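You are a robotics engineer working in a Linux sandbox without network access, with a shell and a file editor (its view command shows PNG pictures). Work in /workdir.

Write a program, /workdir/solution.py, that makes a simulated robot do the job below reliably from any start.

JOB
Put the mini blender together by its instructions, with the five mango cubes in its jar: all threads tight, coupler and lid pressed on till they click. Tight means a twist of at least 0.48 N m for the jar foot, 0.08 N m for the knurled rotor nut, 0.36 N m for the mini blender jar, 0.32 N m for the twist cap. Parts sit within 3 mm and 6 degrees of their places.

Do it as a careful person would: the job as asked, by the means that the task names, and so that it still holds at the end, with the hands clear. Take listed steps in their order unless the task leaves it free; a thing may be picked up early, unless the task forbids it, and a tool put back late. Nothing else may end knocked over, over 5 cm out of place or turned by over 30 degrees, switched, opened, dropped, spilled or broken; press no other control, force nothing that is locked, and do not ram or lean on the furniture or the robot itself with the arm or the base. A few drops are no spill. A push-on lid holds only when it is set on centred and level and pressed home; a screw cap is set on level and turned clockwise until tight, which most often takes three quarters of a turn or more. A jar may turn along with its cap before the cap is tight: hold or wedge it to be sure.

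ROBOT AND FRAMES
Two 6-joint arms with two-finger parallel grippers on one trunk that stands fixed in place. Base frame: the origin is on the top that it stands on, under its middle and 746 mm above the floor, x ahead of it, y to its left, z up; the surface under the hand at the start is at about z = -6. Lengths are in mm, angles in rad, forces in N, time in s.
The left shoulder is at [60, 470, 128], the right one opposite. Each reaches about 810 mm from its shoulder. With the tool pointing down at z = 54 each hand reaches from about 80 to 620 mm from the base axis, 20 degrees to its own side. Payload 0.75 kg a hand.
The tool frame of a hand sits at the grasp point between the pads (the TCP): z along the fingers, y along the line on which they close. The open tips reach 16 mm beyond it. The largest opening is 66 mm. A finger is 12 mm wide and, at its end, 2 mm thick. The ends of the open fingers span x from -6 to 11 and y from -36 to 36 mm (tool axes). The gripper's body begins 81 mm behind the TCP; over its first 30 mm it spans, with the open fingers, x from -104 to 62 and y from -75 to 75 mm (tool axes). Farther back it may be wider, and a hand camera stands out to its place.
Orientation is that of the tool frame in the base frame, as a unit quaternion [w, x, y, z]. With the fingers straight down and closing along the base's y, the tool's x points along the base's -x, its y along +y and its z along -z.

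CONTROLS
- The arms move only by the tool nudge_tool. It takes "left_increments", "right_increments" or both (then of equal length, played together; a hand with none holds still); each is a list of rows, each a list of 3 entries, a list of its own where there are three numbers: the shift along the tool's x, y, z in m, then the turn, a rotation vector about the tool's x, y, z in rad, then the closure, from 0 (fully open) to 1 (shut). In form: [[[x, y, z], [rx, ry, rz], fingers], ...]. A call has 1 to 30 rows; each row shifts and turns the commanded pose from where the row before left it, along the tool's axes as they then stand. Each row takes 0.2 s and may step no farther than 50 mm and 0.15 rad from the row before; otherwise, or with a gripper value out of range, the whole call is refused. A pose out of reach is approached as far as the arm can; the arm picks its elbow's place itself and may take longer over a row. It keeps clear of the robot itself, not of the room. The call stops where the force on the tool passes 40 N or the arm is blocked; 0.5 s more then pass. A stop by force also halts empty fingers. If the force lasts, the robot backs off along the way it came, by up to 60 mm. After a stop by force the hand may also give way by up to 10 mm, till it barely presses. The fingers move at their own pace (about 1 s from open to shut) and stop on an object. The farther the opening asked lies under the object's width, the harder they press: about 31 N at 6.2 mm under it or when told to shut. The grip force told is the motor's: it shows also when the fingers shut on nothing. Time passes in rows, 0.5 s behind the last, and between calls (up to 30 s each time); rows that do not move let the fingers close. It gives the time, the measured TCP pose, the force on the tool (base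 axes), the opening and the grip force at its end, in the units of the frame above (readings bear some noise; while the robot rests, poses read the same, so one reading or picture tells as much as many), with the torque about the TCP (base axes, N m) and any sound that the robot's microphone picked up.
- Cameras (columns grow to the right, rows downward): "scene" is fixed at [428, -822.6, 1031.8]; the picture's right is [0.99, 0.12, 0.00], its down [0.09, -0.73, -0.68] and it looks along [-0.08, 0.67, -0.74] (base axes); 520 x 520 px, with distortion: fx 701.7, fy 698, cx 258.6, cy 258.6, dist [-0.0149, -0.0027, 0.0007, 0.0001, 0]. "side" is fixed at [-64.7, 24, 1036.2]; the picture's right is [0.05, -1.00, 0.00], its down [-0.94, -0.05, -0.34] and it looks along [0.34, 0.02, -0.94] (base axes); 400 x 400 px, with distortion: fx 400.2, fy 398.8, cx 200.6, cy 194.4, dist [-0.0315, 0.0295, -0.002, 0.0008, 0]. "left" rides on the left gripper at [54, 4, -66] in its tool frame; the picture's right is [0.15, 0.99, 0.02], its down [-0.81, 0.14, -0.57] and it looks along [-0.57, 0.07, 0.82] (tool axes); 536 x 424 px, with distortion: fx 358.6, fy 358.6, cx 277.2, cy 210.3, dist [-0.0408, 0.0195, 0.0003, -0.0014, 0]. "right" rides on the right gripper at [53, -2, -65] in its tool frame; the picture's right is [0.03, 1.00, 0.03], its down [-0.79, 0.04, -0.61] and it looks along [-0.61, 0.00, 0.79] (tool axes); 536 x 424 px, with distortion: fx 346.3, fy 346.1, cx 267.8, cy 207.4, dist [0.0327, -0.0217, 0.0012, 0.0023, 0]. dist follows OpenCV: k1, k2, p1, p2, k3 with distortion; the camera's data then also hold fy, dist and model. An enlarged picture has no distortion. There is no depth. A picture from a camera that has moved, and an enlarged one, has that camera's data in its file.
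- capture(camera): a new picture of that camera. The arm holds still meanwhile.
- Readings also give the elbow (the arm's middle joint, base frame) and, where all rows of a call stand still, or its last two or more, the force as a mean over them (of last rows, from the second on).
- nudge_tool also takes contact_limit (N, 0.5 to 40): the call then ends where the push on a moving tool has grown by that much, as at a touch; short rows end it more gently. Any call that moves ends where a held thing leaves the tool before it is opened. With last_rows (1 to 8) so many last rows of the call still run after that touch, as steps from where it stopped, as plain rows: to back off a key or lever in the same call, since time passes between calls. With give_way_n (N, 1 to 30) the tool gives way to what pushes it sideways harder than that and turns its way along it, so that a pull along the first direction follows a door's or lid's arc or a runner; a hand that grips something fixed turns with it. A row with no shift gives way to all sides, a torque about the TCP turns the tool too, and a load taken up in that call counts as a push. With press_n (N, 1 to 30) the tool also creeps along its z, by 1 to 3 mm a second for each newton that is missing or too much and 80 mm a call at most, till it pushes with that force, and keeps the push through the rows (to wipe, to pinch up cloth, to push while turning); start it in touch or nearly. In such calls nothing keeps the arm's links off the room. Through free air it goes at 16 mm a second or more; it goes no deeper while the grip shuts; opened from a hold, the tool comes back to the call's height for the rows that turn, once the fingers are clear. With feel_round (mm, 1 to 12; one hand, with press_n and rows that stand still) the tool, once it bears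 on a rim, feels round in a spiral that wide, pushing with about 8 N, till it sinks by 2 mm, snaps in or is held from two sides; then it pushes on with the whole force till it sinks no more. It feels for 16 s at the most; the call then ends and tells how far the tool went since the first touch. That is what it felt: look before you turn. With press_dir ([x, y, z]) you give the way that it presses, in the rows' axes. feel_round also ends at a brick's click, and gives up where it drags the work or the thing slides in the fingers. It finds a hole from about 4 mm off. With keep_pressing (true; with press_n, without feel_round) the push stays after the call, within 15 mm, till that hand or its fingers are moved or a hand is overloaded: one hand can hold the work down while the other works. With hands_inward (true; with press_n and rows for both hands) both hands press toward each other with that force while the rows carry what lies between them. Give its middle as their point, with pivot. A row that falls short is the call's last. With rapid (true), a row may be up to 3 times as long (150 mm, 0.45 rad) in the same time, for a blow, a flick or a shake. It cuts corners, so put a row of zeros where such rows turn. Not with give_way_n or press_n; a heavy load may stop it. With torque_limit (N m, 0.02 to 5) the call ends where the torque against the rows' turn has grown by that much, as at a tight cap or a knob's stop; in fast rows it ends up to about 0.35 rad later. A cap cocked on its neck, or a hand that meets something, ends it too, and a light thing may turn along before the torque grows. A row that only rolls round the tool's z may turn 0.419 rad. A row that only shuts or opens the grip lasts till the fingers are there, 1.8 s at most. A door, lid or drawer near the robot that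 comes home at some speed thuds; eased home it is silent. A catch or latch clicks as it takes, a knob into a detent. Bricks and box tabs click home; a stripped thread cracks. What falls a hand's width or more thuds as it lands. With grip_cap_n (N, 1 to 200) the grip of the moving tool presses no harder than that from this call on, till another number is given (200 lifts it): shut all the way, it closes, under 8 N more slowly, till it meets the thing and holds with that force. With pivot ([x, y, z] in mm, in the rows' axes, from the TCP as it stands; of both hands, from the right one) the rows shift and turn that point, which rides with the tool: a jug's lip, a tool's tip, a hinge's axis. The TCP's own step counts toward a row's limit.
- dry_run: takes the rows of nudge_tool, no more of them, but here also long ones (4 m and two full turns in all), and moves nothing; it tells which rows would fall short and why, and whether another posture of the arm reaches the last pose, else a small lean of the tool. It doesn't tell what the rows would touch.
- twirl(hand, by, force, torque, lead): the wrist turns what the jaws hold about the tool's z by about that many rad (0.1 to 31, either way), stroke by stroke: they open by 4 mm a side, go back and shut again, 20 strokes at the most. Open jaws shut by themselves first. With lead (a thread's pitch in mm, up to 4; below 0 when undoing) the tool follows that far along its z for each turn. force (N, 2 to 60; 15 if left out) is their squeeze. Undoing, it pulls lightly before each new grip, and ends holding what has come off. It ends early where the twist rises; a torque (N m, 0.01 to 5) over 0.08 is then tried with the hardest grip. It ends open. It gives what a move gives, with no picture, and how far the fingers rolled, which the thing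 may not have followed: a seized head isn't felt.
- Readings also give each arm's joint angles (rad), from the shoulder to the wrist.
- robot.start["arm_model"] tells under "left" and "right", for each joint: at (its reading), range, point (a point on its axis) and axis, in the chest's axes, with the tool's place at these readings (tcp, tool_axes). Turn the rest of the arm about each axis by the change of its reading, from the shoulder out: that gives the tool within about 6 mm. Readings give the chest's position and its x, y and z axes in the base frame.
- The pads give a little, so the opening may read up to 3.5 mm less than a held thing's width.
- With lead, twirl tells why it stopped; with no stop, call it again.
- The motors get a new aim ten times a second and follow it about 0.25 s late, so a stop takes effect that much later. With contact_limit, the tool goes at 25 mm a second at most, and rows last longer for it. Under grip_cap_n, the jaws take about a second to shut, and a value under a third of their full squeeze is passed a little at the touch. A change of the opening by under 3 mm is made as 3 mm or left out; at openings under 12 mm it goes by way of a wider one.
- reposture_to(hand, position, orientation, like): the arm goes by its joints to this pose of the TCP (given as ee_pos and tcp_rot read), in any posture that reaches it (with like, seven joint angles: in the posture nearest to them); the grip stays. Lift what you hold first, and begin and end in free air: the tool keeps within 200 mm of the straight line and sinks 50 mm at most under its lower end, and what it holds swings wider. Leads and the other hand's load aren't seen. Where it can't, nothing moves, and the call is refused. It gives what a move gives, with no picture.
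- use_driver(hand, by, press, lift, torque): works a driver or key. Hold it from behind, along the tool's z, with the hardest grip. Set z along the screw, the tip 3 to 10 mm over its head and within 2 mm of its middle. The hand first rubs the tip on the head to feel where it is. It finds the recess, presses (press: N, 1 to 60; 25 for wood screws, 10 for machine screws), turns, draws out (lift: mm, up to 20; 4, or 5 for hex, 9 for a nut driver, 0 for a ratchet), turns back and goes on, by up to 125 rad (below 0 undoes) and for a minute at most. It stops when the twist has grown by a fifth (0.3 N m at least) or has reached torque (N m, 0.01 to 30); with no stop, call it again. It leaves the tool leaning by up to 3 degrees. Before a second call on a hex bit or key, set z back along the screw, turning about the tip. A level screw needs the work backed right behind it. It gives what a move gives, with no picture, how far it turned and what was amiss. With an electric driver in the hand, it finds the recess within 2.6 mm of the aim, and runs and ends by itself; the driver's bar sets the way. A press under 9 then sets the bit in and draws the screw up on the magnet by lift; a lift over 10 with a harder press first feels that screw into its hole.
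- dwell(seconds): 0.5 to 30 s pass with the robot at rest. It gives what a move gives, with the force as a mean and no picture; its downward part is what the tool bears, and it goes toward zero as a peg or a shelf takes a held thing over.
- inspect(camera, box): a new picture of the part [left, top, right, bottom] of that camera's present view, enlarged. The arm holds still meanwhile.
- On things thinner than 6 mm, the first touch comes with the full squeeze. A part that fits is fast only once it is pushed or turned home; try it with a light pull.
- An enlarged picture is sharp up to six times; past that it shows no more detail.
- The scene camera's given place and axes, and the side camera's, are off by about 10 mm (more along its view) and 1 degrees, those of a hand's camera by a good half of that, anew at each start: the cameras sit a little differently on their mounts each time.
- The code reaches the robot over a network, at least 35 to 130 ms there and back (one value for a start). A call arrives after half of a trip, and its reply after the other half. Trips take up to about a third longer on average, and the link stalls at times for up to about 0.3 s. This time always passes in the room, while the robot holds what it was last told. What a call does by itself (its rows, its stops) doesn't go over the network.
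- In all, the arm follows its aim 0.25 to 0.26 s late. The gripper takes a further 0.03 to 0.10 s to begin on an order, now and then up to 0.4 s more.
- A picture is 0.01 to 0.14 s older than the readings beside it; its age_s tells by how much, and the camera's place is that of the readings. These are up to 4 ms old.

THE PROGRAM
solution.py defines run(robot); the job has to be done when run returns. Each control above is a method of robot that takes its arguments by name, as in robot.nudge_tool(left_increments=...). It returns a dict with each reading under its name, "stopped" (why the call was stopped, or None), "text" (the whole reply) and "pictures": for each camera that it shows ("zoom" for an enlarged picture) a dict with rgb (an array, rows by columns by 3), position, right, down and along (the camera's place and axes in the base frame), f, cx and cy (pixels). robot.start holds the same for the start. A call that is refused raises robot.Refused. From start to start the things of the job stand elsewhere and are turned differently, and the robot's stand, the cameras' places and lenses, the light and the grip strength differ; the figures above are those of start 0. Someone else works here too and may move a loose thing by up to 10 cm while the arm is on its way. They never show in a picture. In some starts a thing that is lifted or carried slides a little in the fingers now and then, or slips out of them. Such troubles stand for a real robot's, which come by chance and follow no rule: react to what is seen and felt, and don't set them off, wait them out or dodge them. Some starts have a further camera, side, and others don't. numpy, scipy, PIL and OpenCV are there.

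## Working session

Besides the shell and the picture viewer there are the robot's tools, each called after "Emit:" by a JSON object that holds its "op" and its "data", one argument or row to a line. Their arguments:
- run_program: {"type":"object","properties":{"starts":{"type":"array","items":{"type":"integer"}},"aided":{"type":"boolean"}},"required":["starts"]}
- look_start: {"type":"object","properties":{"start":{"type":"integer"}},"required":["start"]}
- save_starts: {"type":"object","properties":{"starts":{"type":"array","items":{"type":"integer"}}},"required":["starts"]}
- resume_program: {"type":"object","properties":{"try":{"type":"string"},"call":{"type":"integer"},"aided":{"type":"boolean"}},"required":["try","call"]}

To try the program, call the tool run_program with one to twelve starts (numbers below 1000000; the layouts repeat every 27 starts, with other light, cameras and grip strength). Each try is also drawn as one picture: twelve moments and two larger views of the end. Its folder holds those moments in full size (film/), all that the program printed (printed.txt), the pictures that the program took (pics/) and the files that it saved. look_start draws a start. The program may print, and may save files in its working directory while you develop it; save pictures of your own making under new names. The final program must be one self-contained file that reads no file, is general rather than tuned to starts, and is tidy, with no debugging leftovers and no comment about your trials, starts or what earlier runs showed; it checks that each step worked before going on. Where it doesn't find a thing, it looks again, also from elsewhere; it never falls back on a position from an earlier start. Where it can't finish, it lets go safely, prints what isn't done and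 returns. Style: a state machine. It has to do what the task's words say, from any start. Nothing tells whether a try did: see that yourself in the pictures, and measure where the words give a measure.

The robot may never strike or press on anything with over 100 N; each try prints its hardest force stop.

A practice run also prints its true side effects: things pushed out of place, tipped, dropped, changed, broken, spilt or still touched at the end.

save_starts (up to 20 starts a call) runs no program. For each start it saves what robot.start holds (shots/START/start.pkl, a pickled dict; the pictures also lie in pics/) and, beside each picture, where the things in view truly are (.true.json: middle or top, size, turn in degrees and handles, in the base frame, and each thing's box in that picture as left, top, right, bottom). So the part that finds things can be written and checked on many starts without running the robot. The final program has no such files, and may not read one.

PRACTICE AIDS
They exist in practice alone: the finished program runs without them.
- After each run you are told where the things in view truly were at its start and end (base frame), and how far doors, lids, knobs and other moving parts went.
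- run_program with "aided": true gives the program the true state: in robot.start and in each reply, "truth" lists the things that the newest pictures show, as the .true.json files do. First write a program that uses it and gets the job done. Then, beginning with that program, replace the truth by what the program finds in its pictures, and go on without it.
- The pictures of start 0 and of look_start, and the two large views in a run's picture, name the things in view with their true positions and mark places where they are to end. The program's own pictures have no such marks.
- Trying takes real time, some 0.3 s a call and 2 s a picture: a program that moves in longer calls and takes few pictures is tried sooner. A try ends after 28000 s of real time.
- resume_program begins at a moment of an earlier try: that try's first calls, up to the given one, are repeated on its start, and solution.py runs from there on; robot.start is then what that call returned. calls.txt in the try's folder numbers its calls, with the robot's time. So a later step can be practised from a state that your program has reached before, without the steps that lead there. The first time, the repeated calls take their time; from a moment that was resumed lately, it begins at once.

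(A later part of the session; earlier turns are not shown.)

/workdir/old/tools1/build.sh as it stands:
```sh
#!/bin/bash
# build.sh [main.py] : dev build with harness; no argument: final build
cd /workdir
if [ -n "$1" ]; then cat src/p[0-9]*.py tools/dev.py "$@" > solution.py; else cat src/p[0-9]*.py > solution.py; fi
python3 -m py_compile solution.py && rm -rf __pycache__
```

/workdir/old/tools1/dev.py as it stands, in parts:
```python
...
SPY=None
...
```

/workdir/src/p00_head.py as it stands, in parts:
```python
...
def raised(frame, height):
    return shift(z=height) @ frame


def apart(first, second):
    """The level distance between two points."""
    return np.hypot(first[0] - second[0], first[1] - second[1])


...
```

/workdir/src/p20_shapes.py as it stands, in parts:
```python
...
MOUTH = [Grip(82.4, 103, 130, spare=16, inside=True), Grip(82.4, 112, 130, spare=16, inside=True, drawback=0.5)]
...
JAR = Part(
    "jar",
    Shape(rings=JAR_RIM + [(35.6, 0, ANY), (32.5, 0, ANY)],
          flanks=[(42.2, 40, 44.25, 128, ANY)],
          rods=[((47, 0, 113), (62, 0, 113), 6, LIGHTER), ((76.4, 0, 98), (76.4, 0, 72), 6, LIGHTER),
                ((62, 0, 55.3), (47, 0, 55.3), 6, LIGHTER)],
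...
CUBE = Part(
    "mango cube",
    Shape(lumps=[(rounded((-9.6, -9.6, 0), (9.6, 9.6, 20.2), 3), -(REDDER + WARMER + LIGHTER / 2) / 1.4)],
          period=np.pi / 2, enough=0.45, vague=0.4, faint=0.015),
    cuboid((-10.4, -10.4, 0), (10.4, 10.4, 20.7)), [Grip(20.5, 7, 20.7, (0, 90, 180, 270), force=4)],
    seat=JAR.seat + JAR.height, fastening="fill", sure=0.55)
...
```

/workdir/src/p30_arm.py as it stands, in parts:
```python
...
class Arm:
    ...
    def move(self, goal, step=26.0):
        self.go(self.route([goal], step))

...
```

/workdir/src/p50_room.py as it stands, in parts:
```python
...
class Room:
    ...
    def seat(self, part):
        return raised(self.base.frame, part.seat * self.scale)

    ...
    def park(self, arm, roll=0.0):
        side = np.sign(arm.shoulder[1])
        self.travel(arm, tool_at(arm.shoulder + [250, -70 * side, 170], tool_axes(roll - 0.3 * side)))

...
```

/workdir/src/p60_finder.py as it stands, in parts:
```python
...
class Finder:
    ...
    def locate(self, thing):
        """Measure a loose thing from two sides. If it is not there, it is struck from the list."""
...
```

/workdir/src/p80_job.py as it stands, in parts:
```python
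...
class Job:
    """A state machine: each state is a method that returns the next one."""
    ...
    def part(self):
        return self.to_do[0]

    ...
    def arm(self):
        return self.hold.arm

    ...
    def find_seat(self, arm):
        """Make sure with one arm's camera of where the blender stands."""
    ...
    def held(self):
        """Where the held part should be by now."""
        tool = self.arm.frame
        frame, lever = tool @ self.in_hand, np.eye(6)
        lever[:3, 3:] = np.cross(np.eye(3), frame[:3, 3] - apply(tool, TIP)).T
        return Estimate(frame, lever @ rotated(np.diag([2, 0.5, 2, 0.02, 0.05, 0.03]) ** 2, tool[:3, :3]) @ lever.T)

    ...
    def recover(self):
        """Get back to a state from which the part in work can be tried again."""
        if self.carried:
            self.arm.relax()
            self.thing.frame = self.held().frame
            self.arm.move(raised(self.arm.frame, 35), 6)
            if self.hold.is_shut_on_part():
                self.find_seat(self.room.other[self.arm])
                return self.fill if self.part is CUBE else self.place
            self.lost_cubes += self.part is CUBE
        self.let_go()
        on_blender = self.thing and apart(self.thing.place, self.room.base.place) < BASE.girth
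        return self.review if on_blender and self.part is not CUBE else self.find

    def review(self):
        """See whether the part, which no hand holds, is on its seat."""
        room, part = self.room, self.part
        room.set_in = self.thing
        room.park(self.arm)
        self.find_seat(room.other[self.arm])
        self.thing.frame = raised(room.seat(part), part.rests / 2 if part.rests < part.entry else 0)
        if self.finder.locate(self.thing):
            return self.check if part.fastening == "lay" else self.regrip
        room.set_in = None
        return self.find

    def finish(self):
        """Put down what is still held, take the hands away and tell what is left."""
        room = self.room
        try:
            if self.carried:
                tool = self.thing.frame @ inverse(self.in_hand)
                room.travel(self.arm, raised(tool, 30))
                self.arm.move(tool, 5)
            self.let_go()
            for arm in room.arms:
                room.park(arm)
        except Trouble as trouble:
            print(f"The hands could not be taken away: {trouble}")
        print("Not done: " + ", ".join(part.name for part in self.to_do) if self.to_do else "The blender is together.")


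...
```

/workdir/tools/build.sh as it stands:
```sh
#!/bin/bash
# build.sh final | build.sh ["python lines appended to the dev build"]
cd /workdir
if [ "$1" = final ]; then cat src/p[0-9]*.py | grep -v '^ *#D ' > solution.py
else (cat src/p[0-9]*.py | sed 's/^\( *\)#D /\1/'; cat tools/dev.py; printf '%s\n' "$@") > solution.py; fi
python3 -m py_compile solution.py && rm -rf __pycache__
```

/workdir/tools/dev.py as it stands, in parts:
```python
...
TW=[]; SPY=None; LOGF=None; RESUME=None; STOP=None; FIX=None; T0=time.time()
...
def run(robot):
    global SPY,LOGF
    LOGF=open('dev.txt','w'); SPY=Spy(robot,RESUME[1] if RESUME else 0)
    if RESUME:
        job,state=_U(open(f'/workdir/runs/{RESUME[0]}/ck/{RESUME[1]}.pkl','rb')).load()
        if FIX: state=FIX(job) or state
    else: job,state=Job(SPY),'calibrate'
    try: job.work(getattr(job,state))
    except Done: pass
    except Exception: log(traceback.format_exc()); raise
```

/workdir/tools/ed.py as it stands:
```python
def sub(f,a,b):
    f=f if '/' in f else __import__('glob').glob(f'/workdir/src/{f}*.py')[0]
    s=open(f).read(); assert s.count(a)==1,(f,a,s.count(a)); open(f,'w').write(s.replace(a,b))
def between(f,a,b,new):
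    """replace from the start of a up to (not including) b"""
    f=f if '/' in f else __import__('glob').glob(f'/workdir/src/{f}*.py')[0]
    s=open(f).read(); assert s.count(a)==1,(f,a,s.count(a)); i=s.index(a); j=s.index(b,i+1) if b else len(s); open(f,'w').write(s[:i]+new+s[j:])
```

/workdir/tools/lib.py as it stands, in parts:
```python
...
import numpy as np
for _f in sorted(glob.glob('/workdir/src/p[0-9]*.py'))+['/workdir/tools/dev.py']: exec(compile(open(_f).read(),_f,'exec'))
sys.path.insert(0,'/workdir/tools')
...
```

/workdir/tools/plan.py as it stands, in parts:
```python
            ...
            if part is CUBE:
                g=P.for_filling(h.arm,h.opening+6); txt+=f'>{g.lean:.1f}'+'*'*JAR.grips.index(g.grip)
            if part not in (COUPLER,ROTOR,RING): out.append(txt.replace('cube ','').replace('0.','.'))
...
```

```bash
cd /workdir && python3 - <<'E'
exec(open('/workdir/tools/ed.py').read())
sub('p80','''            self.thing.frame = self.held().frame
            self.arm.move(raised(self.arm.frame, 35), 6)
''','''            self.arm.move(raised(self.arm.frame, 35), 6)
''')
sub('p80','''            self.lost_cubes += self.part is CUBE
''','''            self.thing.frame = self.held().frame
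            self.lost_cubes += self.part is CUBE
''')
between('p80','        room.set_in = self.thing\n        room.park','    def finish(self)','''        room.set_in, self.thing.frame = self.thing, room.seat(part)
        room.park(self.arm)
        self.find_seat(room.other[self.arm])
        self.thing.frame = room.seat(part)
        if self.finder.locate(self.thing) and apart(self.thing.place, room.base.place) < 5:
            return self.check if part.fastening == "lay" else self.regrip
        room.set_in = None
        return self.find

''')
sub('tools/plan.py',"'*'*JAR.grips.index(g.grip)","'*'*MOUTH.index(g.grip)")
sub('tools/dev.py',"    else: job,state=Job(SPY),'calibrate'\n","    else:\n        job,state=Job(SPY),'calibrate'\n        for p in SKIP: job.to_do.remove(p)\n")
sub('tools/dev.py',"TW=[];","SKIP=[]; TW=[];")
E
(OMP_NUM_THREADS=1 python3 tools/plan.py "range(14)" > /tmp/p1 2>&1 &  OMP_NUM_THREADS=1 python3 tools/plan.py "range(14,27)" > /tmp/p2 2>&1; wait); cat /tmp/p1 /tmp/p2
```

```text
0 foot l.4/180>l.4/140 nut l.1/180>l.1/180 jar r-.7/30>l.6/130 r.0>.8* r.0>.8* r.0>.8* r.0>.8* r.0>.8* lid r.8 cap r.9/55>l.6/105 [-1.1 55] [-1.3 105]
1 foot l.4/325>l.4/220 nut r.6/115>l.0/335 jar r-.5/35>l.0/335 r.0>.6 l.0>.0 r.0>.6 r.0>.6 r.0>.6 lid r.6 cap r.8/85>l.1/140 [-1.3 85] [-1.3 105]
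2 foot l.4/185>l.4/150 nut r.7/140>l.1/185 jar r-.4/25>l.6/135 r-.2>.5 l.0>.3 r.0>.5 r.0>.5 r.0>.5 lid r-.6 cap r.8/90>l.6/115 [-1.1 90] [-1.3 105]
3 foot l.4/180>l.4/155 nut r.0/335>r.0/335 jar r.0*/45>r.6/150 r-.1>.3 r.0>.3 r.0>.3 l.0>.3 r-.1>.3 lid r-.3 cap r.6/130>l.8/130 [-1.3 105] [-1.3 105]
4 foot l.4/215>l.4/165 nut r.7/135>l.0/335 jar r-.5/35>l.5/150 r-.1>.6 r.0>.6 l.0>.2 r.0>.6 r.0>.6 lid r-.6 cap r.8/85>l.5/120 [-1.3 85] [-1.1 105]
5 foot l.4/245>l.4/180 nut r.6/120>l.0/335 jar r-.5/35>l.4/160 l.0>.2 r.0>.6 r.0>.6 r.0>.6 r.0>.6 lid r-.6 cap r.8/80>l.4/120 [-1.1 80] [-1.1 105]
6 foot l.4/240>l.4/180 nut l.0/335>l.0/335 jar r-.3/45>l.3/160 r.0>.4 r.0>.4 r.0>.4 r.0>.4 r.0>.4 lid r-.4 cap r.8/120>l.4/130 [-1.1 105] [-1.1 105]
7 foot l.4/195>l.4/165 nut l.0/335>l.0/335 jar r-.1/95>r.4/145 r.0>.2 r.0>.2 r.0>.2 r.0>.2 r.0>.2 lid r-.2 cap r.5/130>l.7/130 [-1.1 105] [-1.3 105]
8 foot l.4/155>l.4/145 nut r.4/270>r-.1/340 jar r.0/160>r.0/330 r.0>.1 l.0>.4 r-.3>.1 r.0>.1 r.0>.1 lid r-.1 cap r.3/140>l1.0/135 [-1.3 105] [-1.1 105]
9 foot l.4/135>l.4/135 nut r.0/330>r.0/330 jar r.0/50>r.6/150 l.0>.5 r.0>.3 r.0>.3 r.0>.3 r.0>.3 lid r-.3 cap r.6/130>l1.0/125 [-1.3 105] [-1.1 105]
10 foot l.4/185>l.4/150 nut l.1/180>l.1/180 jar r-.4/35>l.6/135 r.0>.5 r.0>.5 r.0>.5 r.0>.5 r.0>.5 lid r.5 cap r.8/100>l.6/115 [-1.3 100] [-1.3 105]
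11 foot l.4/160>l.4/140 nut l.4/155>l.4/155 jar r-.3/40>l.6/120 r.2>.4 r.0>.4 r.0>.4 r.0>.4 r.0>.4 lid r-.4 cap r.8/120>l.7/115 [-1.3 105] [-1.3 105]
12 foot l.4/185>l.4/160 nut l.1/195>r.0/335 jar r.0/95>r.4/145 r-.1>.2 r.0>.2 r-.1>.2 r.0>.2 r.0>.2 lid r-.2 cap r.5*/125>l.8/135 [-1.3 105] [-1.3 105]
13 foot l.4/205>l.4/165 nut r.4/165>l.0/335 jar r-.2/30>l.6/155 r.0>.4 r.0>.4 l.0>.3 r.0>.4 r.0>.4 lid r.4 cap r.7*/120>l.6/125 [-1.1 80] [-1.3 105]
14 foot l.4/200>l.4/165 nut r.1/185>l.0/335 jar r-.2/55>l.6/145 l.0>.3 r.0>.3 r.0>.3 r.0>.3 r-.1>.3 lid r-.3 cap r.8*/130>l.7/130 [-1.1 75] [-1.3 105]
15 foot l.4/125>r.4/135 nut r.0/335>r.0/335 jar r.0/15>r.6/145 l.0>.5 r.0>.3 r.0>.3 r.0>.3 r-.1>.3 lid r-.3 cap r.5/110>l1.0/125 [-1.3 105] [-1.1 105]
16 foot l.4/190>l.4/160 nut r.1/195>l.0/335 jar r-.2*/60>l.6/140 l.0>.3 r.0>.3 r-.3>.3 r.0>.3 r.0>.3 lid r.3 cap r.7/125>l.7/130 [-1.3 105] [-1.3 105]
17 foot l.4/260>l.4/185 nut r.7/120>l.0/330 jar r-.5/30>l.2/180 r.0>.6 r.0>.6 l.0>.1 r.0>.6 r.0>.6 lid r.6 cap r.9/90>l.4/130 [-1.1 90] [-1.1 105]
18 foot l.4/255>l.4/190 nut r.4/135>l.0/330 jar r-.3/30>l.2/180 r.0>.4 l.0>.1 r.0>.4 r.0>.4 r.0>.4 lid r-.5 cap r.7/100>l.3/125 [-1.3 95] [-1.3 105]
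19 foot l.4/185>l.4/145 nut l.1/190>l.1/190 jar r-.5/30>l.6/135 r.0>.6 r.0>.6 r.0>.6 r.0>.6 r.0>.6 lid r-.6 cap r.7/60>l.7/120 [-.9 60] [-1.3 105]
20 foot l.4/205>l.4/160 nut l.0/335>l.0/335 jar r-.4*/25>l.5/145 r.0>.5 r.0>.5 r.0>.5 r.0>.5 r.0>.5 lid r.6 cap r.8*/95>l.5/115 [-1.3 95] [-1.1 105]
21 foot l.4/160>l.4/135 nut r.5/95>l.3/150 jar r-.5/30>l.6/120 l.0>.4 r.0>.6 r.0>.6 r.0>.6 r.0>.6 lid r.6 cap r.7/55>l.7/110 [-1.1 55] [-1.3 105]
22 foot l.4/195>l.4/160 nut r.3/165>l.0/335 jar r-.2/35>l.6/145 r.0>.4 r.0>.4 r.0>.4 l.0>.3 r-.1>.4 lid r.4 cap r.7/115>l.6/125 [-1.3 105] [-1.1 105]
23 foot l.4/175>l.4/145 nut r.6/140>l.3/165 jar r-.4/35>l.6/125 r.0>.5 r-.1>.5 l.0>.4 r.0>.5 r-.2>.5 lid r.5 cap r.8*/100>l.7/115 [-1.3 95] [-1.3 105]
24 foot l.4/180>l.4/150 nut r.5/145>l.1/180 jar r-.3/15>l.6/130 r.0>.5 l.0>.3 r.0>.5 r.0>.5 r.0>.5 lid r.5 cap r.7/95>l.7/120 [-1.3 100] [-1.3 105]
25 foot l.4/225>l.4/170 nut r.7/135>l.0/335 jar r-.4*/15>l.5/155 r.0>.6 l.0>.2 r.0>.6 r.0>.6 r.0>.6 lid r.6 cap r.8/90>l.5/120 [-1.3 90] [-1.1 105]
26 foot l.4/260>l.4/190 nut l.0/330>l.0/330 jar r-.4/35>l.1/170 r.0>.5 r.0>.5 r.0>.5 r.0>.5 r.0>.5 lid r.5 cap r.8/105>l.3/125 [-1.3 95] [-1.3 105]
```

```bash
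cd /workdir && tools/build.sh && cat > tools/sum.sh <<'E'
#!/bin/bash
# sum.sh runprefix : troubles and end of each try
for d in /workdir/runs/$1*; do echo "-- $(basename $d): $(grep '==' $d/dev.txt | tail -1)"; grep -e '!!' -e Error $d/dev.txt | sed -E 's/; the commanded pose is now the measured one//; s/!! //' | cut -c1-150; done
E
chmod +x tools/sum.sh
```

```text
(no output)
```

Emit:
{"op": "run_program", "data": {
  "starts": [0,1,2,4,5,8,9,11,15,17,21,23],
  "aided": true
}}

```text
start 0: the program ran to its end; ended at 2031 s after 1122 calls; force stops 0; side effects: none; picture: runs/051_start0/film.png
truly, at the start (base frame, mm): mini blender base middle [422.0, 70.0, 44.0], turned 29.0 degrees; four-winged rotor middle [278.0, 427.0, 6.0], turned -37.0 degrees; sealing ring middle [397.0, 428.0, 24.0], turned 96.0 degrees; mango cube middle [245.0, -271.0, 17.0], turned 174.0 degrees; mango cube middle [261.0, -228.0, 17.0], turned -22.0 degrees; mango cube middle [324.0, -269.0, 17.0], turned -99.0 degrees; mango cube middle [320.0, -225.0, 17.0], turned 128.0 degrees; mango cube middle [175.0, -216.0, 5.0], turned -157.0 degrees; drive coupler middle [233.0, 281.0, 6.0], turned 69.0 degrees; jar foot middle [385.0, 316.0, 24.0], turned 12.0 degrees; knurled rotor nut middle [267.0, 364.0, 6.0], turned -156.0 degrees; mini blender jar middle [442.0, -147.0, 65.0], turned -53.0 degrees; mini blender lid middle [290.0, -126.0, 14.0], turned -42.0 degrees; twist cap middle [440.0, -245.0, 12.0], turned -26.0 degrees; small fruit board middle [310.0, -244.0, 2.0], turned 91.0 degrees; blender jar tray middle [358.0, -182.0, 1.0], turned -89.0 degrees
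truly, at the end (base frame, mm): mini blender base middle [423.0, 72.0, 44.0], turned 30.0 degrees; four-winged rotor middle [422.0, 72.0, 118.0], turned 44.0 degrees; sealing ring middle [423.0, 71.0, 109.0], turned -101.0 degrees; mango cube middle [442.0, 71.0, 125.0], turned -69.0 degrees; mango cube middle [434.0, 91.0, 137.0], turned -32.0 degrees; mango cube middle [407.0, 86.0, 140.0], turned -161.0 degrees; mango cube middle [418.0, 92.0, 121.0], turned -171.0 degrees; mango cube middle [446.0, 84.0, 153.0], turned 149.0 degrees; drive coupler middle [423.0, 72.0, 90.0], turned 177.0 degrees; jar foot middle [423.0, 72.0, 108.0], turned -141.0 degrees; knurled rotor nut middle [423.0, 72.0, 135.0], turned -41.0 degrees; mini blender jar middle [420.0, 91.0, 178.0], turned 99.0 degrees; mini blender lid middle [423.0, 72.0, 251.0], turned -122.0 degrees; twist cap middle [423.0, 72.0, 271.0], turned 3.0 degrees; green mango bottle middle [403.0, -551.0, 64.0], turned 48.0 degrees; blender parts tray middle [329.0, 363.0, 8.0], turned -84.0 degrees
The blender is together.

start 1: the program ran to its end; ended at 1629 s after 935 calls; force stops 5, the hardest at 43 N; side effects: mb jar on the floor; picture: runs/051_start1/film.png
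truly, at the start (base frame, mm): mini blender base middle [315.0, 88.0, 43.0], turned 100.0 degrees; four-winged rotor middle [282.0, 394.0, 7.0], turned -156.0 degrees; sealing ring middle [429.0, 393.0, 24.0], turned 77.0 degrees; mango cube middle [279.0, -289.0, 17.0], turned -31.0 degrees; mango cube middle [315.0, 331.0, 9.0], turned 89.0 degrees; mango cube middle [326.0, -282.0, 17.0], turned -90.0 degrees; mango cube middle [280.0, -250.0, 17.0], turned -104.0 degrees; mango cube middle [152.0, -254.0, 5.0], turned 67.0 degrees; drive coupler middle [270.0, 253.0, 7.0], turned 90.0 degrees; jar foot middle [436.0, 268.0, 24.0], turned 10.0 degrees; knurled rotor nut middle [340.0, -232.0, 15.0], turned 108.0 degrees; mini blender jar middle [450.0, -186.0, 63.0], turned 136.0 degrees; mini blender lid middle [294.0, -135.0, 14.0], turned -166.0 degrees; twist cap middle [448.0, -309.0, 12.0], turned 149.0 degrees; small fruit board middle [320.0, -270.0, 3.0], turned 89.0 degrees; blender jar tray middle [366.0, -203.0, 2.0], turned -91.0 degrees
truly, at the end (base frame, mm): mini blender base middle [308.0, 94.0, 43.0], turned 87.0 degrees; four-winged rotor middle [308.0, 94.0, 114.0], turned -95.0 degrees; sealing ring middle [308.0, 94.0, 105.0], turned 68.0 degrees; mango cube middle [279.0, -289.0, 17.0], turned -31.0 degrees; mango cube middle [315.0, 331.0, 9.0], turned 89.0 degrees; mango cube middle [326.0, -282.0, 17.0], turned -90.0 degrees; mango cube middle [280.0, -250.0, 17.0], turned -104.0 degrees; mango cube middle [152.0, -254.0, 5.0], turned 67.0 degrees; drive coupler middle [308.0, 94.0, 87.0], turned -158.0 degrees; jar foot middle [308.0, 94.0, 104.0], turned -87.0 degrees; knurled rotor nut middle [308.0, 94.0, 130.0], turned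 -175.0 degrees; mini blender jar middle [-1295.0, -176.0, -686.0], turned -178.0 degrees; mini blender lid middle [294.0, -135.0, 14.0], turned -166.0 degrees; twist cap middle [448.0, -309.0, 12.0], turned 149.0 degrees; blender parts tray middle [354.0, 338.0, 9.0], turned -91.0 degrees; small fruit board middle [320.0, -270.0, 3.0], turned 89.0 degrees
jar, place: stopped in row 2 (right hand): the force on the tool passed its limit at 40 N (the readings are from after the stop); the commanded pose is now the measured one
jar, place: stopped in row 7 (right hand): the force on the tool passed its limit at 40 N (the readings are from after the stop); the commanded pose is now the measured one
jar, place: stopped in row 2 (right hand): the force on the tool passed its limit at 40 N (the readings are from after the stop); the commanded pose is now the measured one
jar, place: stopped in row 4 (right hand): the force on the tool passed its limit at 40 N (the readings are from after the stop); the commanded pose is now the measured one
jar, place: stopped in row 2 (right hand): the force on the tool passed its limit at 43 N (the readings are from after the stop); the commanded pose is now the measured one
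jar, regrip: the fingers missed it
jar, pick: the fingers missed it
jar, pick: the fingers missed it
Not done: jar, mango cube, mango cube, mango cube, mango cube, mango cube, lid, twist cap

start 2: the program ran to its end; ended at 336 s after 220 calls; force stops 0; side effects: none; picture: runs/051_start2/film.png
truly, at the start (base frame, mm): mini blender base middle [383.0, 36.0, 46.0], turned -122.0 degrees; four-winged rotor middle [336.0, 348.0, 10.0], turned 140.0 degrees; sealing ring middle [473.0, 309.0, 28.0], turned 89.0 degrees; mango cube middle [204.0, -379.0, 21.0], turned 5.0 degrees; mango cube middle [327.0, 252.0, 13.0], turned 51.0 degrees; mango cube middle [244.0, -374.0, 21.0], turned -95.0 degrees; mango cube middle [251.0, -333.0, 21.0], turned 21.0 degrees; mango cube middle [308.0, -319.0, 21.0], turned 49.0 degrees; drive coupler middle [302.0, 216.0, 10.0], turned -88.0 degrees; jar foot middle [444.0, 194.0, 27.0], turned -132.0 degrees; knurled rotor nut middle [211.0, -341.0, 18.0], turned -56.0 degrees; mini blender jar middle [357.0, -191.0, 66.0], turned -40.0 degrees; mini blender lid middle [212.0, -224.0, 18.0], turned -12.0 degrees; twist cap middle [406.0, -323.0, 16.0], turned -115.0 degrees; blender jar tray middle [290.0, -271.0, 6.0], turned -75.0 degrees; small fruit board middle [260.0, -344.0, 7.0], turned 105.0 degrees
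truly, at the end (base frame, mm): mini blender base middle [383.0, 36.0, 46.0], turned -122.0 degrees; four-winged rotor middle [336.0, 348.0, 10.0], turned 140.0 degrees; sealing ring middle [473.0, 309.0, 28.0], turned 89.0 degrees; mango cube middle [204.0, -379.0, 21.0], turned 5.0 degrees; mango cube middle [327.0, 252.0, 13.0], turned 51.0 degrees; mango cube middle [244.0, -374.0, 21.0], turned -95.0 degrees; mango cube middle [251.0, -333.0, 21.0], turned 21.0 degrees; mango cube middle [308.0, -319.0, 21.0], turned 49.0 degrees; drive coupler middle [383.0, 36.0, 89.0], turned -123.0 degrees; jar foot middle [453.0, 195.0, 27.0], turned -128.0 degrees; knurled rotor nut middle [211.0, -341.0, 18.0], turned -56.0 degrees; mini blender jar middle [357.0, -191.0, 66.0], turned -40.0 degrees; mini blender lid middle [212.0, -224.0, 18.0], turned -12.0 degrees; twist cap middle [406.0, -323.0, 16.0], turned -115.0 degrees; small fruit board middle [260.0, -344.0, 7.0], turned 105.0 degrees; blender jar tray middle [290.0, -271.0, 6.0], turned -75.0 degrees
jar foot, place: it is not seen over its seat
jar foot, place: it is not seen over its seat
jar foot, place: it is not seen over its seat
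jar foot, place: it is not seen over its seat
jar foot, place: it is not seen over its seat
jar foot, place: it is not seen over its seat
jar foot, place: it is not seen over its seat
jar foot, place: it is not seen over its seat
Not done: jar foot, rotor, rotor nut, sealing ring, jar, mango cube, mango cube, mango cube, mango cube, mango cube, lid, twist cap

start 4: the program ran to its end; ended at 1616 s after 903 calls; force stops 0; side effects: none; picture: runs/051_start4/film.png
truly, at the start (base frame, mm): mini blender base middle [367.0, 54.0, 45.0], turned 142.0 degrees; four-winged rotor middle [276.0, 364.0, 9.0], turned 63.0 degrees; sealing ring middle [425.0, 350.0, 27.0], turned 87.0 degrees; mango cube middle [178.0, -322.0, 20.0], turned 114.0 degrees; mango cube middle [190.0, -271.0, 20.0], turned -19.0 degrees; mango cube middle [291.0, 307.0, 12.0], turned 146.0 degrees; mango cube middle [256.0, -261.0, 20.0], turned -109.0 degrees; mango cube middle [111.0, -240.0, 8.0], turned -8.0 degrees; drive coupler middle [260.0, 248.0, 9.0], turned 179.0 degrees; jar foot middle [414.0, 219.0, 26.0], turned 54.0 degrees; knurled rotor nut middle [256.0, -327.0, 18.0], turned 129.0 degrees; mini blender jar middle [381.0, -181.0, 66.0], turned -38.0 degrees; mini blender lid middle [244.0, -162.0, 17.0], turned -122.0 degrees; twist cap middle [367.0, -327.0, 15.0], turned -75.0 degrees; mini blender leaflet middle [586.0, 0.0, 140.0], turned -95.0 degrees; blender jar tray middle [300.0, -233.0, 5.0], turned -93.0 degrees
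truly, at the end (base frame, mm): mini blender base middle [355.0, 55.0, 45.0], turned 127.0 degrees; four-winged rotor middle [356.0, 55.0, 116.0], turned -140.0 degrees; sealing ring middle [356.0, 54.0, 107.0], turned -107.0 degrees; mango cube middle [368.0, 70.0, 133.0], turned 140.0 degrees; mango cube middle [336.0, 59.0, 121.0], turned -29.0 degrees; mango cube middle [354.0, 34.0, 116.0], turned -153.0 degrees; mango cube middle [345.0, 72.0, 133.0], turned -128.0 degrees; mango cube middle [354.0, 80.0, 151.0], turned -72.0 degrees; drive coupler middle [355.0, 55.0, 89.0], turned -75.0 degrees; jar foot middle [355.0, 55.0, 106.0], turned -37.0 degrees; knurled rotor nut middle [355.0, 55.0, 132.0], turned 64.0 degrees; mini blender jar middle [338.0, 62.0, 173.0], turned 156.0 degrees; mini blender lid middle [355.0, 55.0, 243.0], turned 153.0 degrees; twist cap middle [355.0, 55.0, 262.0], turned 35.0 degrees; blender parts tray middle [345.0, 301.0, 11.0], turned -97.0 degrees; small fruit board middle [248.0, -296.0, 6.0], turned 87.0 degrees
rotor, pick: it is not where it was
The blender is together.

start 5: the program ran to its end; ended at 2833 s after 1326 calls; force stops 0; side effects: none; picture: runs/051_start5/film.png
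truly, at the start (base frame, mm): mini blender base middle [353.0, 67.0, 43.0], turned -34.0 degrees; four-winged rotor middle [258.0, 418.0, 6.0], turned -77.0 degrees; sealing ring middle [405.0, 414.0, 25.0], turned -80.0 degrees; mango cube middle [292.0, 325.0, 9.0], turned 36.0 degrees; mango cube middle [409.0, -270.0, 16.0], turned 19.0 degrees; mango cube middle [367.0, -223.0, 16.0], turned 30.0 degrees; mango cube middle [362.0, -277.0, 16.0], turned 114.0 degrees; mango cube middle [220.0, -314.0, 5.0], turned 29.0 degrees; drive coupler middle [233.0, 288.0, 6.0], turned 5.0 degrees; jar foot middle [428.0, 300.0, 24.0], turned 7.0 degrees; knurled rotor nut middle [427.0, -237.0, 14.0], turned 168.0 degrees; mini blender jar middle [463.0, -123.0, 65.0], turned -178.0 degrees; mini blender lid middle [331.0, -143.0, 14.0], turned 45.0 degrees; twist cap middle [502.0, -247.0, 12.0], turned 164.0 degrees; blender jar tray middle [398.0, -189.0, 1.0], turned -80.0 degrees; small fruit board middle [363.0, -256.0, 2.0], turned -84.0 degrees
truly, at the end (base frame, mm): mini blender base middle [343.0, 67.0, 43.0], turned -42.0 degrees; four-winged rotor middle [344.0, 66.0, 117.0], turned 43.0 degrees; sealing ring middle [342.0, 67.0, 108.0], turned 84.0 degrees; mango cube middle [357.0, 50.0, 137.0], turned 41.0 degrees; mango cube middle [322.0, 78.0, 136.0], turned -129.0 degrees; mango cube middle [359.0, 79.0, 135.0], turned -48.0 degrees; mango cube middle [343.0, 87.0, 119.0], turned 179.0 degrees; mango cube middle [322.0, 68.0, 118.0], turned -121.0 degrees; drive coupler middle [343.0, 67.0, 89.0], turned -72.0 degrees; jar foot middle [343.0, 67.0, 107.0], turned -127.0 degrees; knurled rotor nut middle [343.0, 67.0, 134.0], turned -12.0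 degrees; mini blender jar middle [358.0, 54.0, 177.0], turned -40.0 degrees; mini blender lid middle [343.0, 67.0, 249.0], turned 169.0 degrees; twist cap middle [502.0, -247.0, 12.0], turned 164.0 degrees; ripe mango bottle middle [327.0, -587.0, 66.0], turned 1.0 degrees; blender parts tray middle [331.0, 348.0, 8.0], turned -84.0 degrees
lid, check: it does not sit right
lid, find: it is not to be found
lid, find: it is not to be found
lid, find: it is not to be found
lid, find: it is not to be found
lid, find: it is not to be found
lid, find: it is not to be found
lid, find: it is not to be found
Not done: lid, twist cap

start 8: the program ran to its end; ended at 1098 s after 608 calls; force stops 0; side effects: none; picture: runs/051_start8/film.png
truly, at the start (base frame, mm): mini blender base middle [280.0, -47.0, 45.0], turned 68.0 degrees; four-winged rotor middle [242.0, 362.0, 8.0], turned -85.0 degrees; sealing ring middle [387.0, 307.0, 26.0], turned 75.0 degrees; mango cube middle [99.0, -269.0, 19.0], turned -72.0 degrees; mango cube middle [260.0, 268.0, 11.0], turned 70.0 degrees; mango cube middle [145.0, -341.0, 19.0], turned 83.0 degrees; mango cube middle [151.0, -281.0, 19.0], turned 31.0 degrees; mango cube middle [-18.0, -270.0, 7.0], turned -176.0 degrees; drive coupler middle [202.0, 193.0, 8.0], turned 140.0 degrees; jar foot middle [344.0, 186.0, 26.0], turned 44.0 degrees; knurled rotor nut middle [88.0, -332.0, 16.0], turned -165.0 degrees; mini blender jar middle [287.0, -238.0, 66.0], turned -97.0 degrees; mini blender lid middle [143.0, -181.0, 16.0], turned -35.0 degrees; twist cap middle [253.0, -345.0, 14.0], turned -98.0 degrees; green mango bottle middle [157.0, -637.0, 66.0], turned -1.0 degrees; blender parts tray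 middle [305.0, 264.0, 11.0], turned -102.0 degrees
truly, at the end (base frame, mm): mini blender base middle [273.0, -49.0, 45.0], turned 60.0 degrees; four-winged rotor middle [273.0, -49.0, 116.0], turned -126.0 degrees; sealing ring middle [274.0, -49.0, 107.0], turned -99.0 degrees; mango cube middle [99.0, -269.0, 19.0], turned -72.0 degrees; mango cube middle [260.0, 268.0, 11.0], turned 70.0 degrees; mango cube middle [145.0, -341.0, 19.0], turned 83.0 degrees; mango cube middle [151.0, -281.0, 19.0], turned 31.0 degrees; mango cube middle [-18.0, -270.0, 7.0], turned -176.0 degrees; drive coupler middle [273.0, -49.0, 89.0], turned -67.0 degrees; jar foot middle [273.0, -49.0, 106.0], turned -94.0 degrees; knurled rotor nut middle [273.0, -49.0, 132.0], turned -24.0 degrees; mini blender jar middle [266.0, -32.0, 174.0], turned 113.0 degrees; mini blender lid middle [143.0, -181.0, 16.0], turned -35.0 degrees; twist cap middle [253.0, -345.0, 14.0], turned -98.0 degrees; blender parts tray middle [305.0, 264.0, 11.0], turned -102.0 degrees; blender jar tray middle [193.0, -262.0, 4.0], turned -102.0 degrees
rotor, pick: it is not where it was
mango cube, find: there is no clear way
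mango cube, find: there is no clear way
mango cube, find: there is no clear way
mango cube, find: there is no clear way
mango cube, find: there is no clear way
mango cube, find: there is no clear way
mango cube, find: there is no clear way
mango cube, find: there is no clear way
Not done: mango cube, mango cube, mango cube, mango cube, mango cube, lid, twist cap

start 9: the program ran to its end; ended at 1630 s after 939 calls; force stops 0; side effects: none; picture: runs/051_start9/film.png
truly, at the start (base frame, mm): mini blender base middle [342.0, -32.0, 47.0], turned -163.0 degrees; four-winged rotor middle [321.0, 332.0, 11.0], turned -134.0 degrees; sealing ring middle [492.0, 310.0, 30.0], turned 69.0 degrees; mango cube middle [341.0, 278.0, 13.0], turned -44.0 degrees; mango cube middle [239.0, -292.0, 21.0], turned -99.0 degrees; mango cube middle [288.0, -329.0, 21.0], turned -126.0 degrees; mango cube middle [289.0, -283.0, 21.0], turned -54.0 degrees; mango cube middle [340.0, -305.0, 21.0], turned -31.0 degrees; drive coupler middle [276.0, 218.0, 11.0], turned 168.0 degrees; jar foot middle [467.0, 220.0, 28.0], turned -26.0 degrees; knurled rotor nut middle [222.0, -335.0, 19.0], turned -120.0 degrees; mini blender jar middle [418.0, -245.0, 68.0], turned -62.0 degrees; mini blender lid middle [273.0, -202.0, 18.0], turned -177.0 degrees; twist cap middle [389.0, -324.0, 16.0], turned 119.0 degrees; blender jar tray middle [330.0, -262.0, 6.0], turned -98.0 degrees; blender parts tray middle [404.0, 263.0, 13.0], turned -98.0 degrees
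truly, at the end (base frame, mm): mini blender base middle [341.0, -36.0, 47.0], turned -175.0 degrees; four-winged rotor middle [341.0, -36.0, 118.0], turned 61.0 degrees; sealing ring middle [341.0, -37.0, 110.0], turned -168.0 degrees; mango cube middle [349.0, -56.0, 123.0], turned -87.0 degrees; mango cube middle [320.0, -40.0, 122.0], turned -73.0 degrees; mango cube middle [359.0, -28.0, 128.0], turned -143.0 degrees; mango cube middle [333.0, -16.0, 123.0], turned 31.0 degrees; mango cube middle [331.0, -57.0, 136.0], turned -129.0 degrees; drive coupler middle [341.0, -36.0, 91.0], turned 20.0 degrees; jar foot middle [341.0, -36.0, 109.0], turned -143.0 degrees; knurled rotor nut middle [341.0, -36.0, 134.0], turned -151.0 degrees; mini blender jar middle [331.0, -52.0, 176.0], turned -123.0 degrees; mini blender lid middle [341.0, -36.0, 247.0], turned 112.0 degrees; twist cap middle [341.0, -36.0, 266.0], turned -132.0 degrees; small fruit board middle [272.0, -314.0, 7.0], turned 82.0 degrees; blender jar tray middle [330.0, -262.0, 6.0], turned -98.0 degrees
The blender is together.

start 11: the program ran to its end; ended at 2839 s after 1346 calls; force stops 0; side effects: none; picture: runs/051_start11/film.png
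truly, at the start (base frame, mm): mini blender base middle [376.0, 7.0, 46.0], turned -118.0 degrees; four-winged rotor middle [280.0, 375.0, 11.0], turned 171.0 degrees; sealing ring middle [435.0, 354.0, 29.0], turned 94.0 degrees; mango cube middle [298.0, -306.0, 21.0], turned -16.0 degrees; mango cube middle [291.0, -267.0, 21.0], turned -113.0 degrees; mango cube middle [343.0, -313.0, 21.0], turned -170.0 degrees; mango cube middle [358.0, -258.0, 21.0], turned -93.0 degrees; mango cube middle [187.0, -239.0, 9.0], turned 138.0 degrees; drive coupler middle [260.0, 211.0, 11.0], turned -175.0 degrees; jar foot middle [429.0, 235.0, 28.0], turned 21.0 degrees; knurled rotor nut middle [324.0, 284.0, 11.0], turned -171.0 degrees; mini blender jar middle [470.0, -173.0, 66.0], turned 111.0 degrees; mini blender lid middle [300.0, -180.0, 18.0], turned -98.0 degrees; twist cap middle [489.0, -271.0, 16.0], turned -45.0 degrees; small fruit board middle [342.0, -287.0, 7.0], turned 96.0 degrees; blender jar tray middle [382.0, -220.0, 6.0], turned -81.0 degrees
truly, at the end (base frame, mm): mini blender base middle [355.0, 8.0, 46.0], turned -140.0 degrees; four-winged rotor middle [355.0, 8.0, 115.0], turned -30.0 degrees; sealing ring middle [354.0, 9.0, 107.0], turned -134.0 degrees; mango cube middle [374.0, 16.0, 117.0], turned -53.0 degrees; mango cube middle [364.0, 28.0, 133.0], turned -117.0 degrees; mango cube middle [339.0, 23.0, 137.0], turned -57.0 degrees; mango cube middle [371.0, -3.0, 131.0], turned 153.0 degrees; mango cube middle [352.0, 27.0, 117.0], turned 169.0 degrees; drive coupler middle [355.0, 8.0, 89.0], turned 59.0 degrees; jar foot middle [355.0, 8.0, 106.0], turned -106.0 degrees; knurled rotor nut middle [355.0, 8.0, 131.0], turned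 -18.0 degrees; mini blender jar middle [355.0, -10.0, 171.0], turned -89.0 degrees; mini blender lid middle [355.0, 8.0, 240.0], turned 52.0 degrees; twist cap middle [489.0, -271.0, 16.0], turned -45.0 degrees; small fruit board middle [342.0, -287.0, 7.0], turned 96.0 degrees; blender parts tray middle [360.0, 295.0, 13.0], turned -88.0 degrees
lid, check: it does not sit right
lid, check: it does not sit right
lid, check: it does not sit right
lid, find: it is not to be found
lid, find: it is not to be found
lid, find: it is not to be found
lid, find: it is not to be found
lid, find: it is not to be found
Not done: lid, twist cap

start 15: the program ran to its end; ended at 1661 s after 910 calls; force stops 0; side effects: none; picture: runs/051_start15/film.png
truly, at the start (base frame, mm): mini blender base middle [353.0, -34.0, 42.0], turned 81.0 degrees; four-winged rotor middle [266.0, 348.0, 4.0], turned 105.0 degrees; sealing ring middle [416.0, 317.0, 23.0], turned 87.0 degrees; mango cube middle [263.0, 259.0, 7.0], turned 126.0 degrees; mango cube middle [219.0, -306.0, 15.0], turned -61.0 degrees; mango cube middle [270.0, -331.0, 15.0], turned 28.0 degrees; mango cube middle [277.0, -279.0, 15.0], turned 60.0 degrees; mango cube middle [123.0, -300.0, 3.0], turned 14.0 degrees; drive coupler middle [205.0, 200.0, 4.0], turned -34.0 degrees; jar foot middle [367.0, 229.0, 22.0], turned -151.0 degrees; knurled rotor nut middle [221.0, -356.0, 12.0], turned 54.0 degrees; mini blender jar middle [382.0, -221.0, 63.0], turned -88.0 degrees; mini blender lid middle [260.0, -200.0, 12.0], turned -89.0 degrees; twist cap middle [404.0, -335.0, 10.0], turned -150.0 degrees; blender jar tray middle [313.0, -261.0, -1.0], turned -94.0 degrees; small fruit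 board middle [269.0, -316.0, 0.0], turned 94.0 degrees
truly, at the end (base frame, mm): mini blender base middle [354.0, -37.0, 42.0], turned 79.0 degrees; four-winged rotor middle [354.0, -38.0, 116.0], turned -109.0 degrees; sealing ring middle [353.0, -36.0, 107.0], turned -107.0 degrees; mango cube middle [364.0, -56.0, 136.0], turned 110.0 degrees; mango cube middle [333.0, -46.0, 117.0], turned -76.0 degrees; mango cube middle [374.0, -31.0, 119.0], turned 12.0 degrees; mango cube middle [341.0, -21.0, 118.0], turned 119.0 degrees; mango cube middle [372.0, -22.0, 137.0], turned -103.0 degrees; drive coupler middle [354.0, -37.0, 88.0], turned 137.0 degrees; jar foot middle [354.0, -37.0, 106.0], turned 72.0 degrees; knurled rotor nut middle [354.0, -37.0, 133.0], turned 167.0 degrees; mini blender jar middle [338.0, -49.0, 176.0], turned -141.0 degrees; mini blender lid middle [354.0, -37.0, 249.0], turned 50.0 degrees; twist cap middle [354.0, -37.0, 269.0], turned -146.0 degrees; small fruit board middle [269.0, -316.0, 0.0], turned 94.0 degrees; blender parts tray middle [327.0, 277.0, 7.0], turned -102.0 degrees
The blender is together.

start 17: the program ran to its end; ended at 1655 s after 991 calls; force stops 0; side effects: none; picture: runs/051_start17/film.png
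truly, at the start (base frame, mm): mini blender base middle [355.0, 78.0, 39.0], turned 76.0 degrees; four-winged rotor middle [254.0, 406.0, 3.0], turned -76.0 degrees; sealing ring middle [401.0, 427.0, 23.0], turned -83.0 degrees; mango cube middle [304.0, -283.0, 13.0], turned -107.0 degrees; mango cube middle [276.0, -246.0, 13.0], turned 49.0 degrees; mango cube middle [284.0, 336.0, 6.0], turned -73.0 degrees; mango cube middle [349.0, -272.0, 13.0], turned 37.0 degrees; mango cube middle [214.0, -263.0, 2.0], turned 136.0 degrees; drive coupler middle [249.0, 283.0, 3.0], turned 43.0 degrees; jar foot middle [403.0, 316.0, 20.0], turned -85.0 degrees; knurled rotor nut middle [352.0, -213.0, 11.0], turned 145.0 degrees; mini blender jar middle [471.0, -127.0, 60.0], turned -28.0 degrees; mini blender lid middle [314.0, -122.0, 11.0], turned -47.0 degrees; twist cap middle [490.0, -243.0, 9.0], turned -81.0 degrees; blender jar tray middle [387.0, -180.0, -1.0], turned -83.0 degrees; small fruit board middle [349.0, -247.0, -1.0], turned 97.0 degrees
truly, at the end (base frame, mm): mini blender base middle [348.0, 79.0, 39.0], turned 66.0 degrees; four-winged rotor middle [347.0, 79.0, 110.0], turned 49.0 degrees; sealing ring middle [347.0, 79.0, 101.0], turned 86.0 degrees; mango cube middle [368.0, 67.0, 132.0], turned 95.0 degrees; mango cube middle [358.0, 97.0, 128.0], turned -23.0 degrees; mango cube middle [349.0, 58.0, 111.0], turned -17.0 degrees; mango cube middle [369.0, 78.0, 112.0], turned 8.0 degrees; mango cube middle [343.0, 97.0, 112.0], turned -141.0 degrees; drive coupler middle [348.0, 79.0, 83.0], turned -28.0 degrees; jar foot middle [348.0, 79.0, 100.0], turned 123.0 degrees; knurled rotor nut middle [348.0, 79.0, 126.0], turned 177.0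 degrees; mini blender jar middle [337.0, 94.0, 167.0], turned 126.0 degrees; mini blender lid middle [315.0, -121.0, 11.0], turned -47.0 degrees; twist cap middle [490.0, -243.0, 9.0], turned -81.0 degrees; ripe mango bottle middle [315.0, -570.0, 62.0], turned -29.0 degrees; blender parts tray middle [330.0, 357.0, 6.0], turned -83.0 degrees
rotor nut, place: it does not go in
lid, place: it does not go in
lid, place: it does not go in
lid, place: it does not go in
lid, place: it does not go in
lid, place: it does not go in
lid, place: it does not go in
lid, place: it does not go in
lid, place: it does not go in
Not done: lid, twist cap

start 21: the program ran to its end; ended at 2041 s after 1117 calls; force stops 1, the hardest at 40 N; side effects: none; picture: runs/051_start21/film.png
truly, at the start (base frame, mm): mini blender base middle [412.0, 37.0, 45.0], turned 66.0 degrees; four-winged rotor middle [284.0, 425.0, 9.0], turned -120.0 degrees; sealing ring middle [450.0, 387.0, 28.0], turned 84.0 degrees; mango cube middle [291.0, 345.0, 11.0], turned -114.0 degrees; mango cube middle [350.0, -279.0, 19.0], turned -34.0 degrees; mango cube middle [323.0, -222.0, 19.0], turned 9.0 degrees; mango cube middle [303.0, -259.0, 19.0], turned -173.0 degrees; mango cube middle [190.0, -234.0, 7.0], turned 23.0 degrees; drive coupler middle [261.0, 252.0, 8.0], turned -166.0 degrees; jar foot middle [447.0, 269.0, 26.0], turned -29.0 degrees; knurled rotor nut middle [357.0, -234.0, 16.0], turned -7.0 degrees; mini blender jar middle [464.0, -137.0, 65.0], turned 99.0 degrees; mini blender lid middle [302.0, -134.0, 16.0], turned -126.0 degrees; twist cap middle [443.0, -275.0, 14.0], turned -7.0 degrees; blender parts tray middle [367.0, 336.0, 11.0],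 turned -96.0 degrees; blender jar tray middle [367.0, -191.0, 3.0], turned -89.0 degrees
truly, at the end (base frame, mm): mini blender base middle [398.0, 45.0, 45.0], turned 35.0 degrees; four-winged rotor middle [398.0, 46.0, 116.0], turned -106.0 degrees; sealing ring middle [398.0, 46.0, 107.0], turned -153.0 degrees; mango cube middle [410.0, 29.0, 118.0], turned -128.0 degrees; mango cube middle [421.0, 38.0, 137.0], turned 58.0 degrees; mango cube middle [403.0, 63.0, 133.0], turned -41.0 degrees; mango cube middle [416.0, 55.0, 118.0], turned 107.0 degrees; mango cube middle [383.0, 59.0, 120.0], turned -27.0 degrees; drive coupler middle [398.0, 45.0, 89.0], turned -85.0 degrees; jar foot middle [398.0, 45.0, 106.0], turned 177.0 degrees; knurled rotor nut middle [398.0, 45.0, 132.0], turned -156.0 degrees; mini blender jar middle [388.0, 29.0, 173.0], turned -122.0 degrees; mini blender lid middle [398.0, 45.0, 243.0], turned 9.0 degrees; twist cap middle [398.0, 45.0, 263.0], turned 6.0 degrees; ripe mango bottle middle [280.0, -588.0, 68.0], turned -94.0 degrees; blender parts tray middle [367.0, 336.0, 11.0], turned -96.0 degrees
twist cap, pick: it is not where it was
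The blender is together.

start 23: the program ran to its end; ended at 1326 s after 736 calls; force stops 6, the hardest at 40 N; side effects: none; picture: runs/051_start23/film.png
truly, at the start (base frame, mm): mini blender base middle [379.0, 25.0, 47.0], turned -20.0 degrees; four-winged rotor middle [352.0, 334.0, 10.0], turned -26.0 degrees; sealing ring middle [467.0, 309.0, 28.0], turned 80.0 degrees; mango cube middle [353.0, -287.0, 20.0], turned 66.0 degrees; mango cube middle [301.0, -288.0, 20.0], turned -49.0 degrees; mango cube middle [359.0, 247.0, 13.0], turned -150.0 degrees; mango cube middle [299.0, -332.0, 20.0], turned -94.0 degrees; mango cube middle [138.0, -322.0, 9.0], turned -142.0 degrees; drive coupler middle [291.0, 193.0, 10.0], turned 67.0 degrees; jar foot middle [440.0, 191.0, 28.0], turned 64.0 degrees; knurled rotor nut middle [355.0, -330.0, 18.0], turned 108.0 degrees; mini blender jar middle [411.0, -213.0, 68.0], turned -78.0 degrees; mini blender lid middle [287.0, -179.0, 18.0], turned 145.0 degrees; twist cap middle [419.0, -326.0, 16.0], turned -138.0 degrees; blender jar tray middle [338.0, -261.0, 5.0], turned -95.0 degrees; small fruit board middle [286.0, -308.0, 6.0], turned -88.0 degrees
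truly, at the end (base frame, mm): mini blender base middle [338.0, 237.0, 51.0], turned -140.0 degrees; four-winged rotor middle [337.0, 237.0, 124.0], turned 36.0 degrees; sealing ring middle [337.0, 237.0, 115.0], turned 82.0 degrees; mango cube middle [353.0, -287.0, 20.0], turned 66.0 degrees; mango cube middle [301.0, -288.0, 20.0], turned -49.0 degrees; mango cube middle [481.0, 351.0, 13.0], turned -88.0 degrees; mango cube middle [299.0, -332.0, 20.0], turned -94.0 degrees; mango cube middle [138.0, -322.0, 9.0], turned -142.0 degrees; drive coupler middle [338.0, 237.0, 96.0], turned 45.0 degrees; jar foot middle [338.0, 237.0, 114.0], turned -130.0 degrees; knurled rotor nut middle [338.0, 237.0, 140.0], turned -60.0 degrees; mini blender jar middle [411.0, -214.0, 68.0], turned -81.0 degrees; mini blender lid middle [287.0, -179.0, 18.0], turned 145.0 degrees; twist cap middle [419.0, -326.0, 16.0], turned -138.0 degrees; small fruit board middle [286.0, -308.0, 6.0], turned -88.0 degrees; green mango bottle middle [305.0, -622.0, 77.0], turned 13.0 degrees
coupler, pick: it is not where it was
jar, pick: stopped in row 4 (left hand): the force on the tool passed its limit at 40 N (the readings are from after the stop); the commanded pose is now the measured one
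jar, pick: stopped in row 7 (left hand): the force on the tool passed its limit at 40 N (the readings are from after the stop); the commanded pose is now the measured one
jar, pick: stopped in row 6 (left hand): the force on the tool passed its limit at 40 N (the readings are from after the stop); the commanded pose is now the measured one
jar, pick: stopped in row 6 (left hand): the force on the tool passed its limit at 40 N (the readings are from after the stop); the commanded pose is now the measured one
jar, pick: stopped in row 6 (left hand): the force on the tool passed its limit at 40 N (the readings are from after the stop); the commanded pose is now the measured one
jar, pick: stopped in row 5 (left hand): the force on the tool passed its limit at 40 N (the readings are from after the stop); the commanded pose is now the measured one
jar, place: it does not go in
jar, place: it is not seen over its seat
Not done: jar, mango cube, mango cube, mango cube, mango cube, mango cube, lid, twist cap
```

```bash
cd /workdir; cat > tools/s.sh <<'E'
#!/bin/bash
# s.sh run from to [width]: all lines incl. travel, squeezed
awk -v a=$2 -v b=$3 '{n=substr($1,2)+0; if(n>=a && n<=b) print}' /workdir/runs/$1/dev.txt | sed -E 's/ +/ /g; s/\[ /[/g; s/ \]/]/g; s/\. / /g; s/\.\]/]/g; s/ real [0-9]+s cpu [0-9]+s//; s/\.0,/,/; s/\.0\]/]/; s/ \(the readings are.*//; s/(tight|loose) \[.*((\([^()]*\), ){5}\([^()]*\)\])/\1 ... \2/' | grep -v '>> nudge_tool stopped' | cut -c1-${4:-220}
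E
chmod +x tools/s.sh; for r in 1 2 5 8 11 17 23; do echo "$r: $(grep '!!' runs/051_start$r/dev.txt | cut -d' ' -f1 | tr '\n' ' ') $(grep '==' runs/051_start$r/dev.txt | tail -1)"; done
```

```text
1: [511] [581] [623] [685] [703] [778] [859] [930] [935]  [930] == jar:finish sim 1615s real 2162s cpu 233s
2: [150] [159] [168] [177] [186] [195] [204] [213] [220]  [213] == jar foot:finish sim 314s real 459s cpu 64s
5: [859] [925] [995] [1060] [1124] [1192] [1257] [1324] [1326]  [1324] == lid:finish sim 2823s real 2904s cpu 239s
8: [247] [606] [606] [606] [606] [606] [606] [606] [606] [608]  [606] == mango cube:finish sim 1081s real 1506s cpu 160s
11: [969] [1000] [1026] [1090] [1155] [1218] [1281] [1344] [1346]  [1344] == lid:finish sim 2829s real 3042s cpu 248s
17: [301] [779] [801] [826] [864] [895] [921] [944] [983] [991]  [983] == lid:finish sim 1628s real 2339s cpu 228s
23: [102] [602] [607] [612] [617] [622] [627] [677] [726] [736]  [726] == jar:finish sim 1284s real 2291s cpu 194s
```

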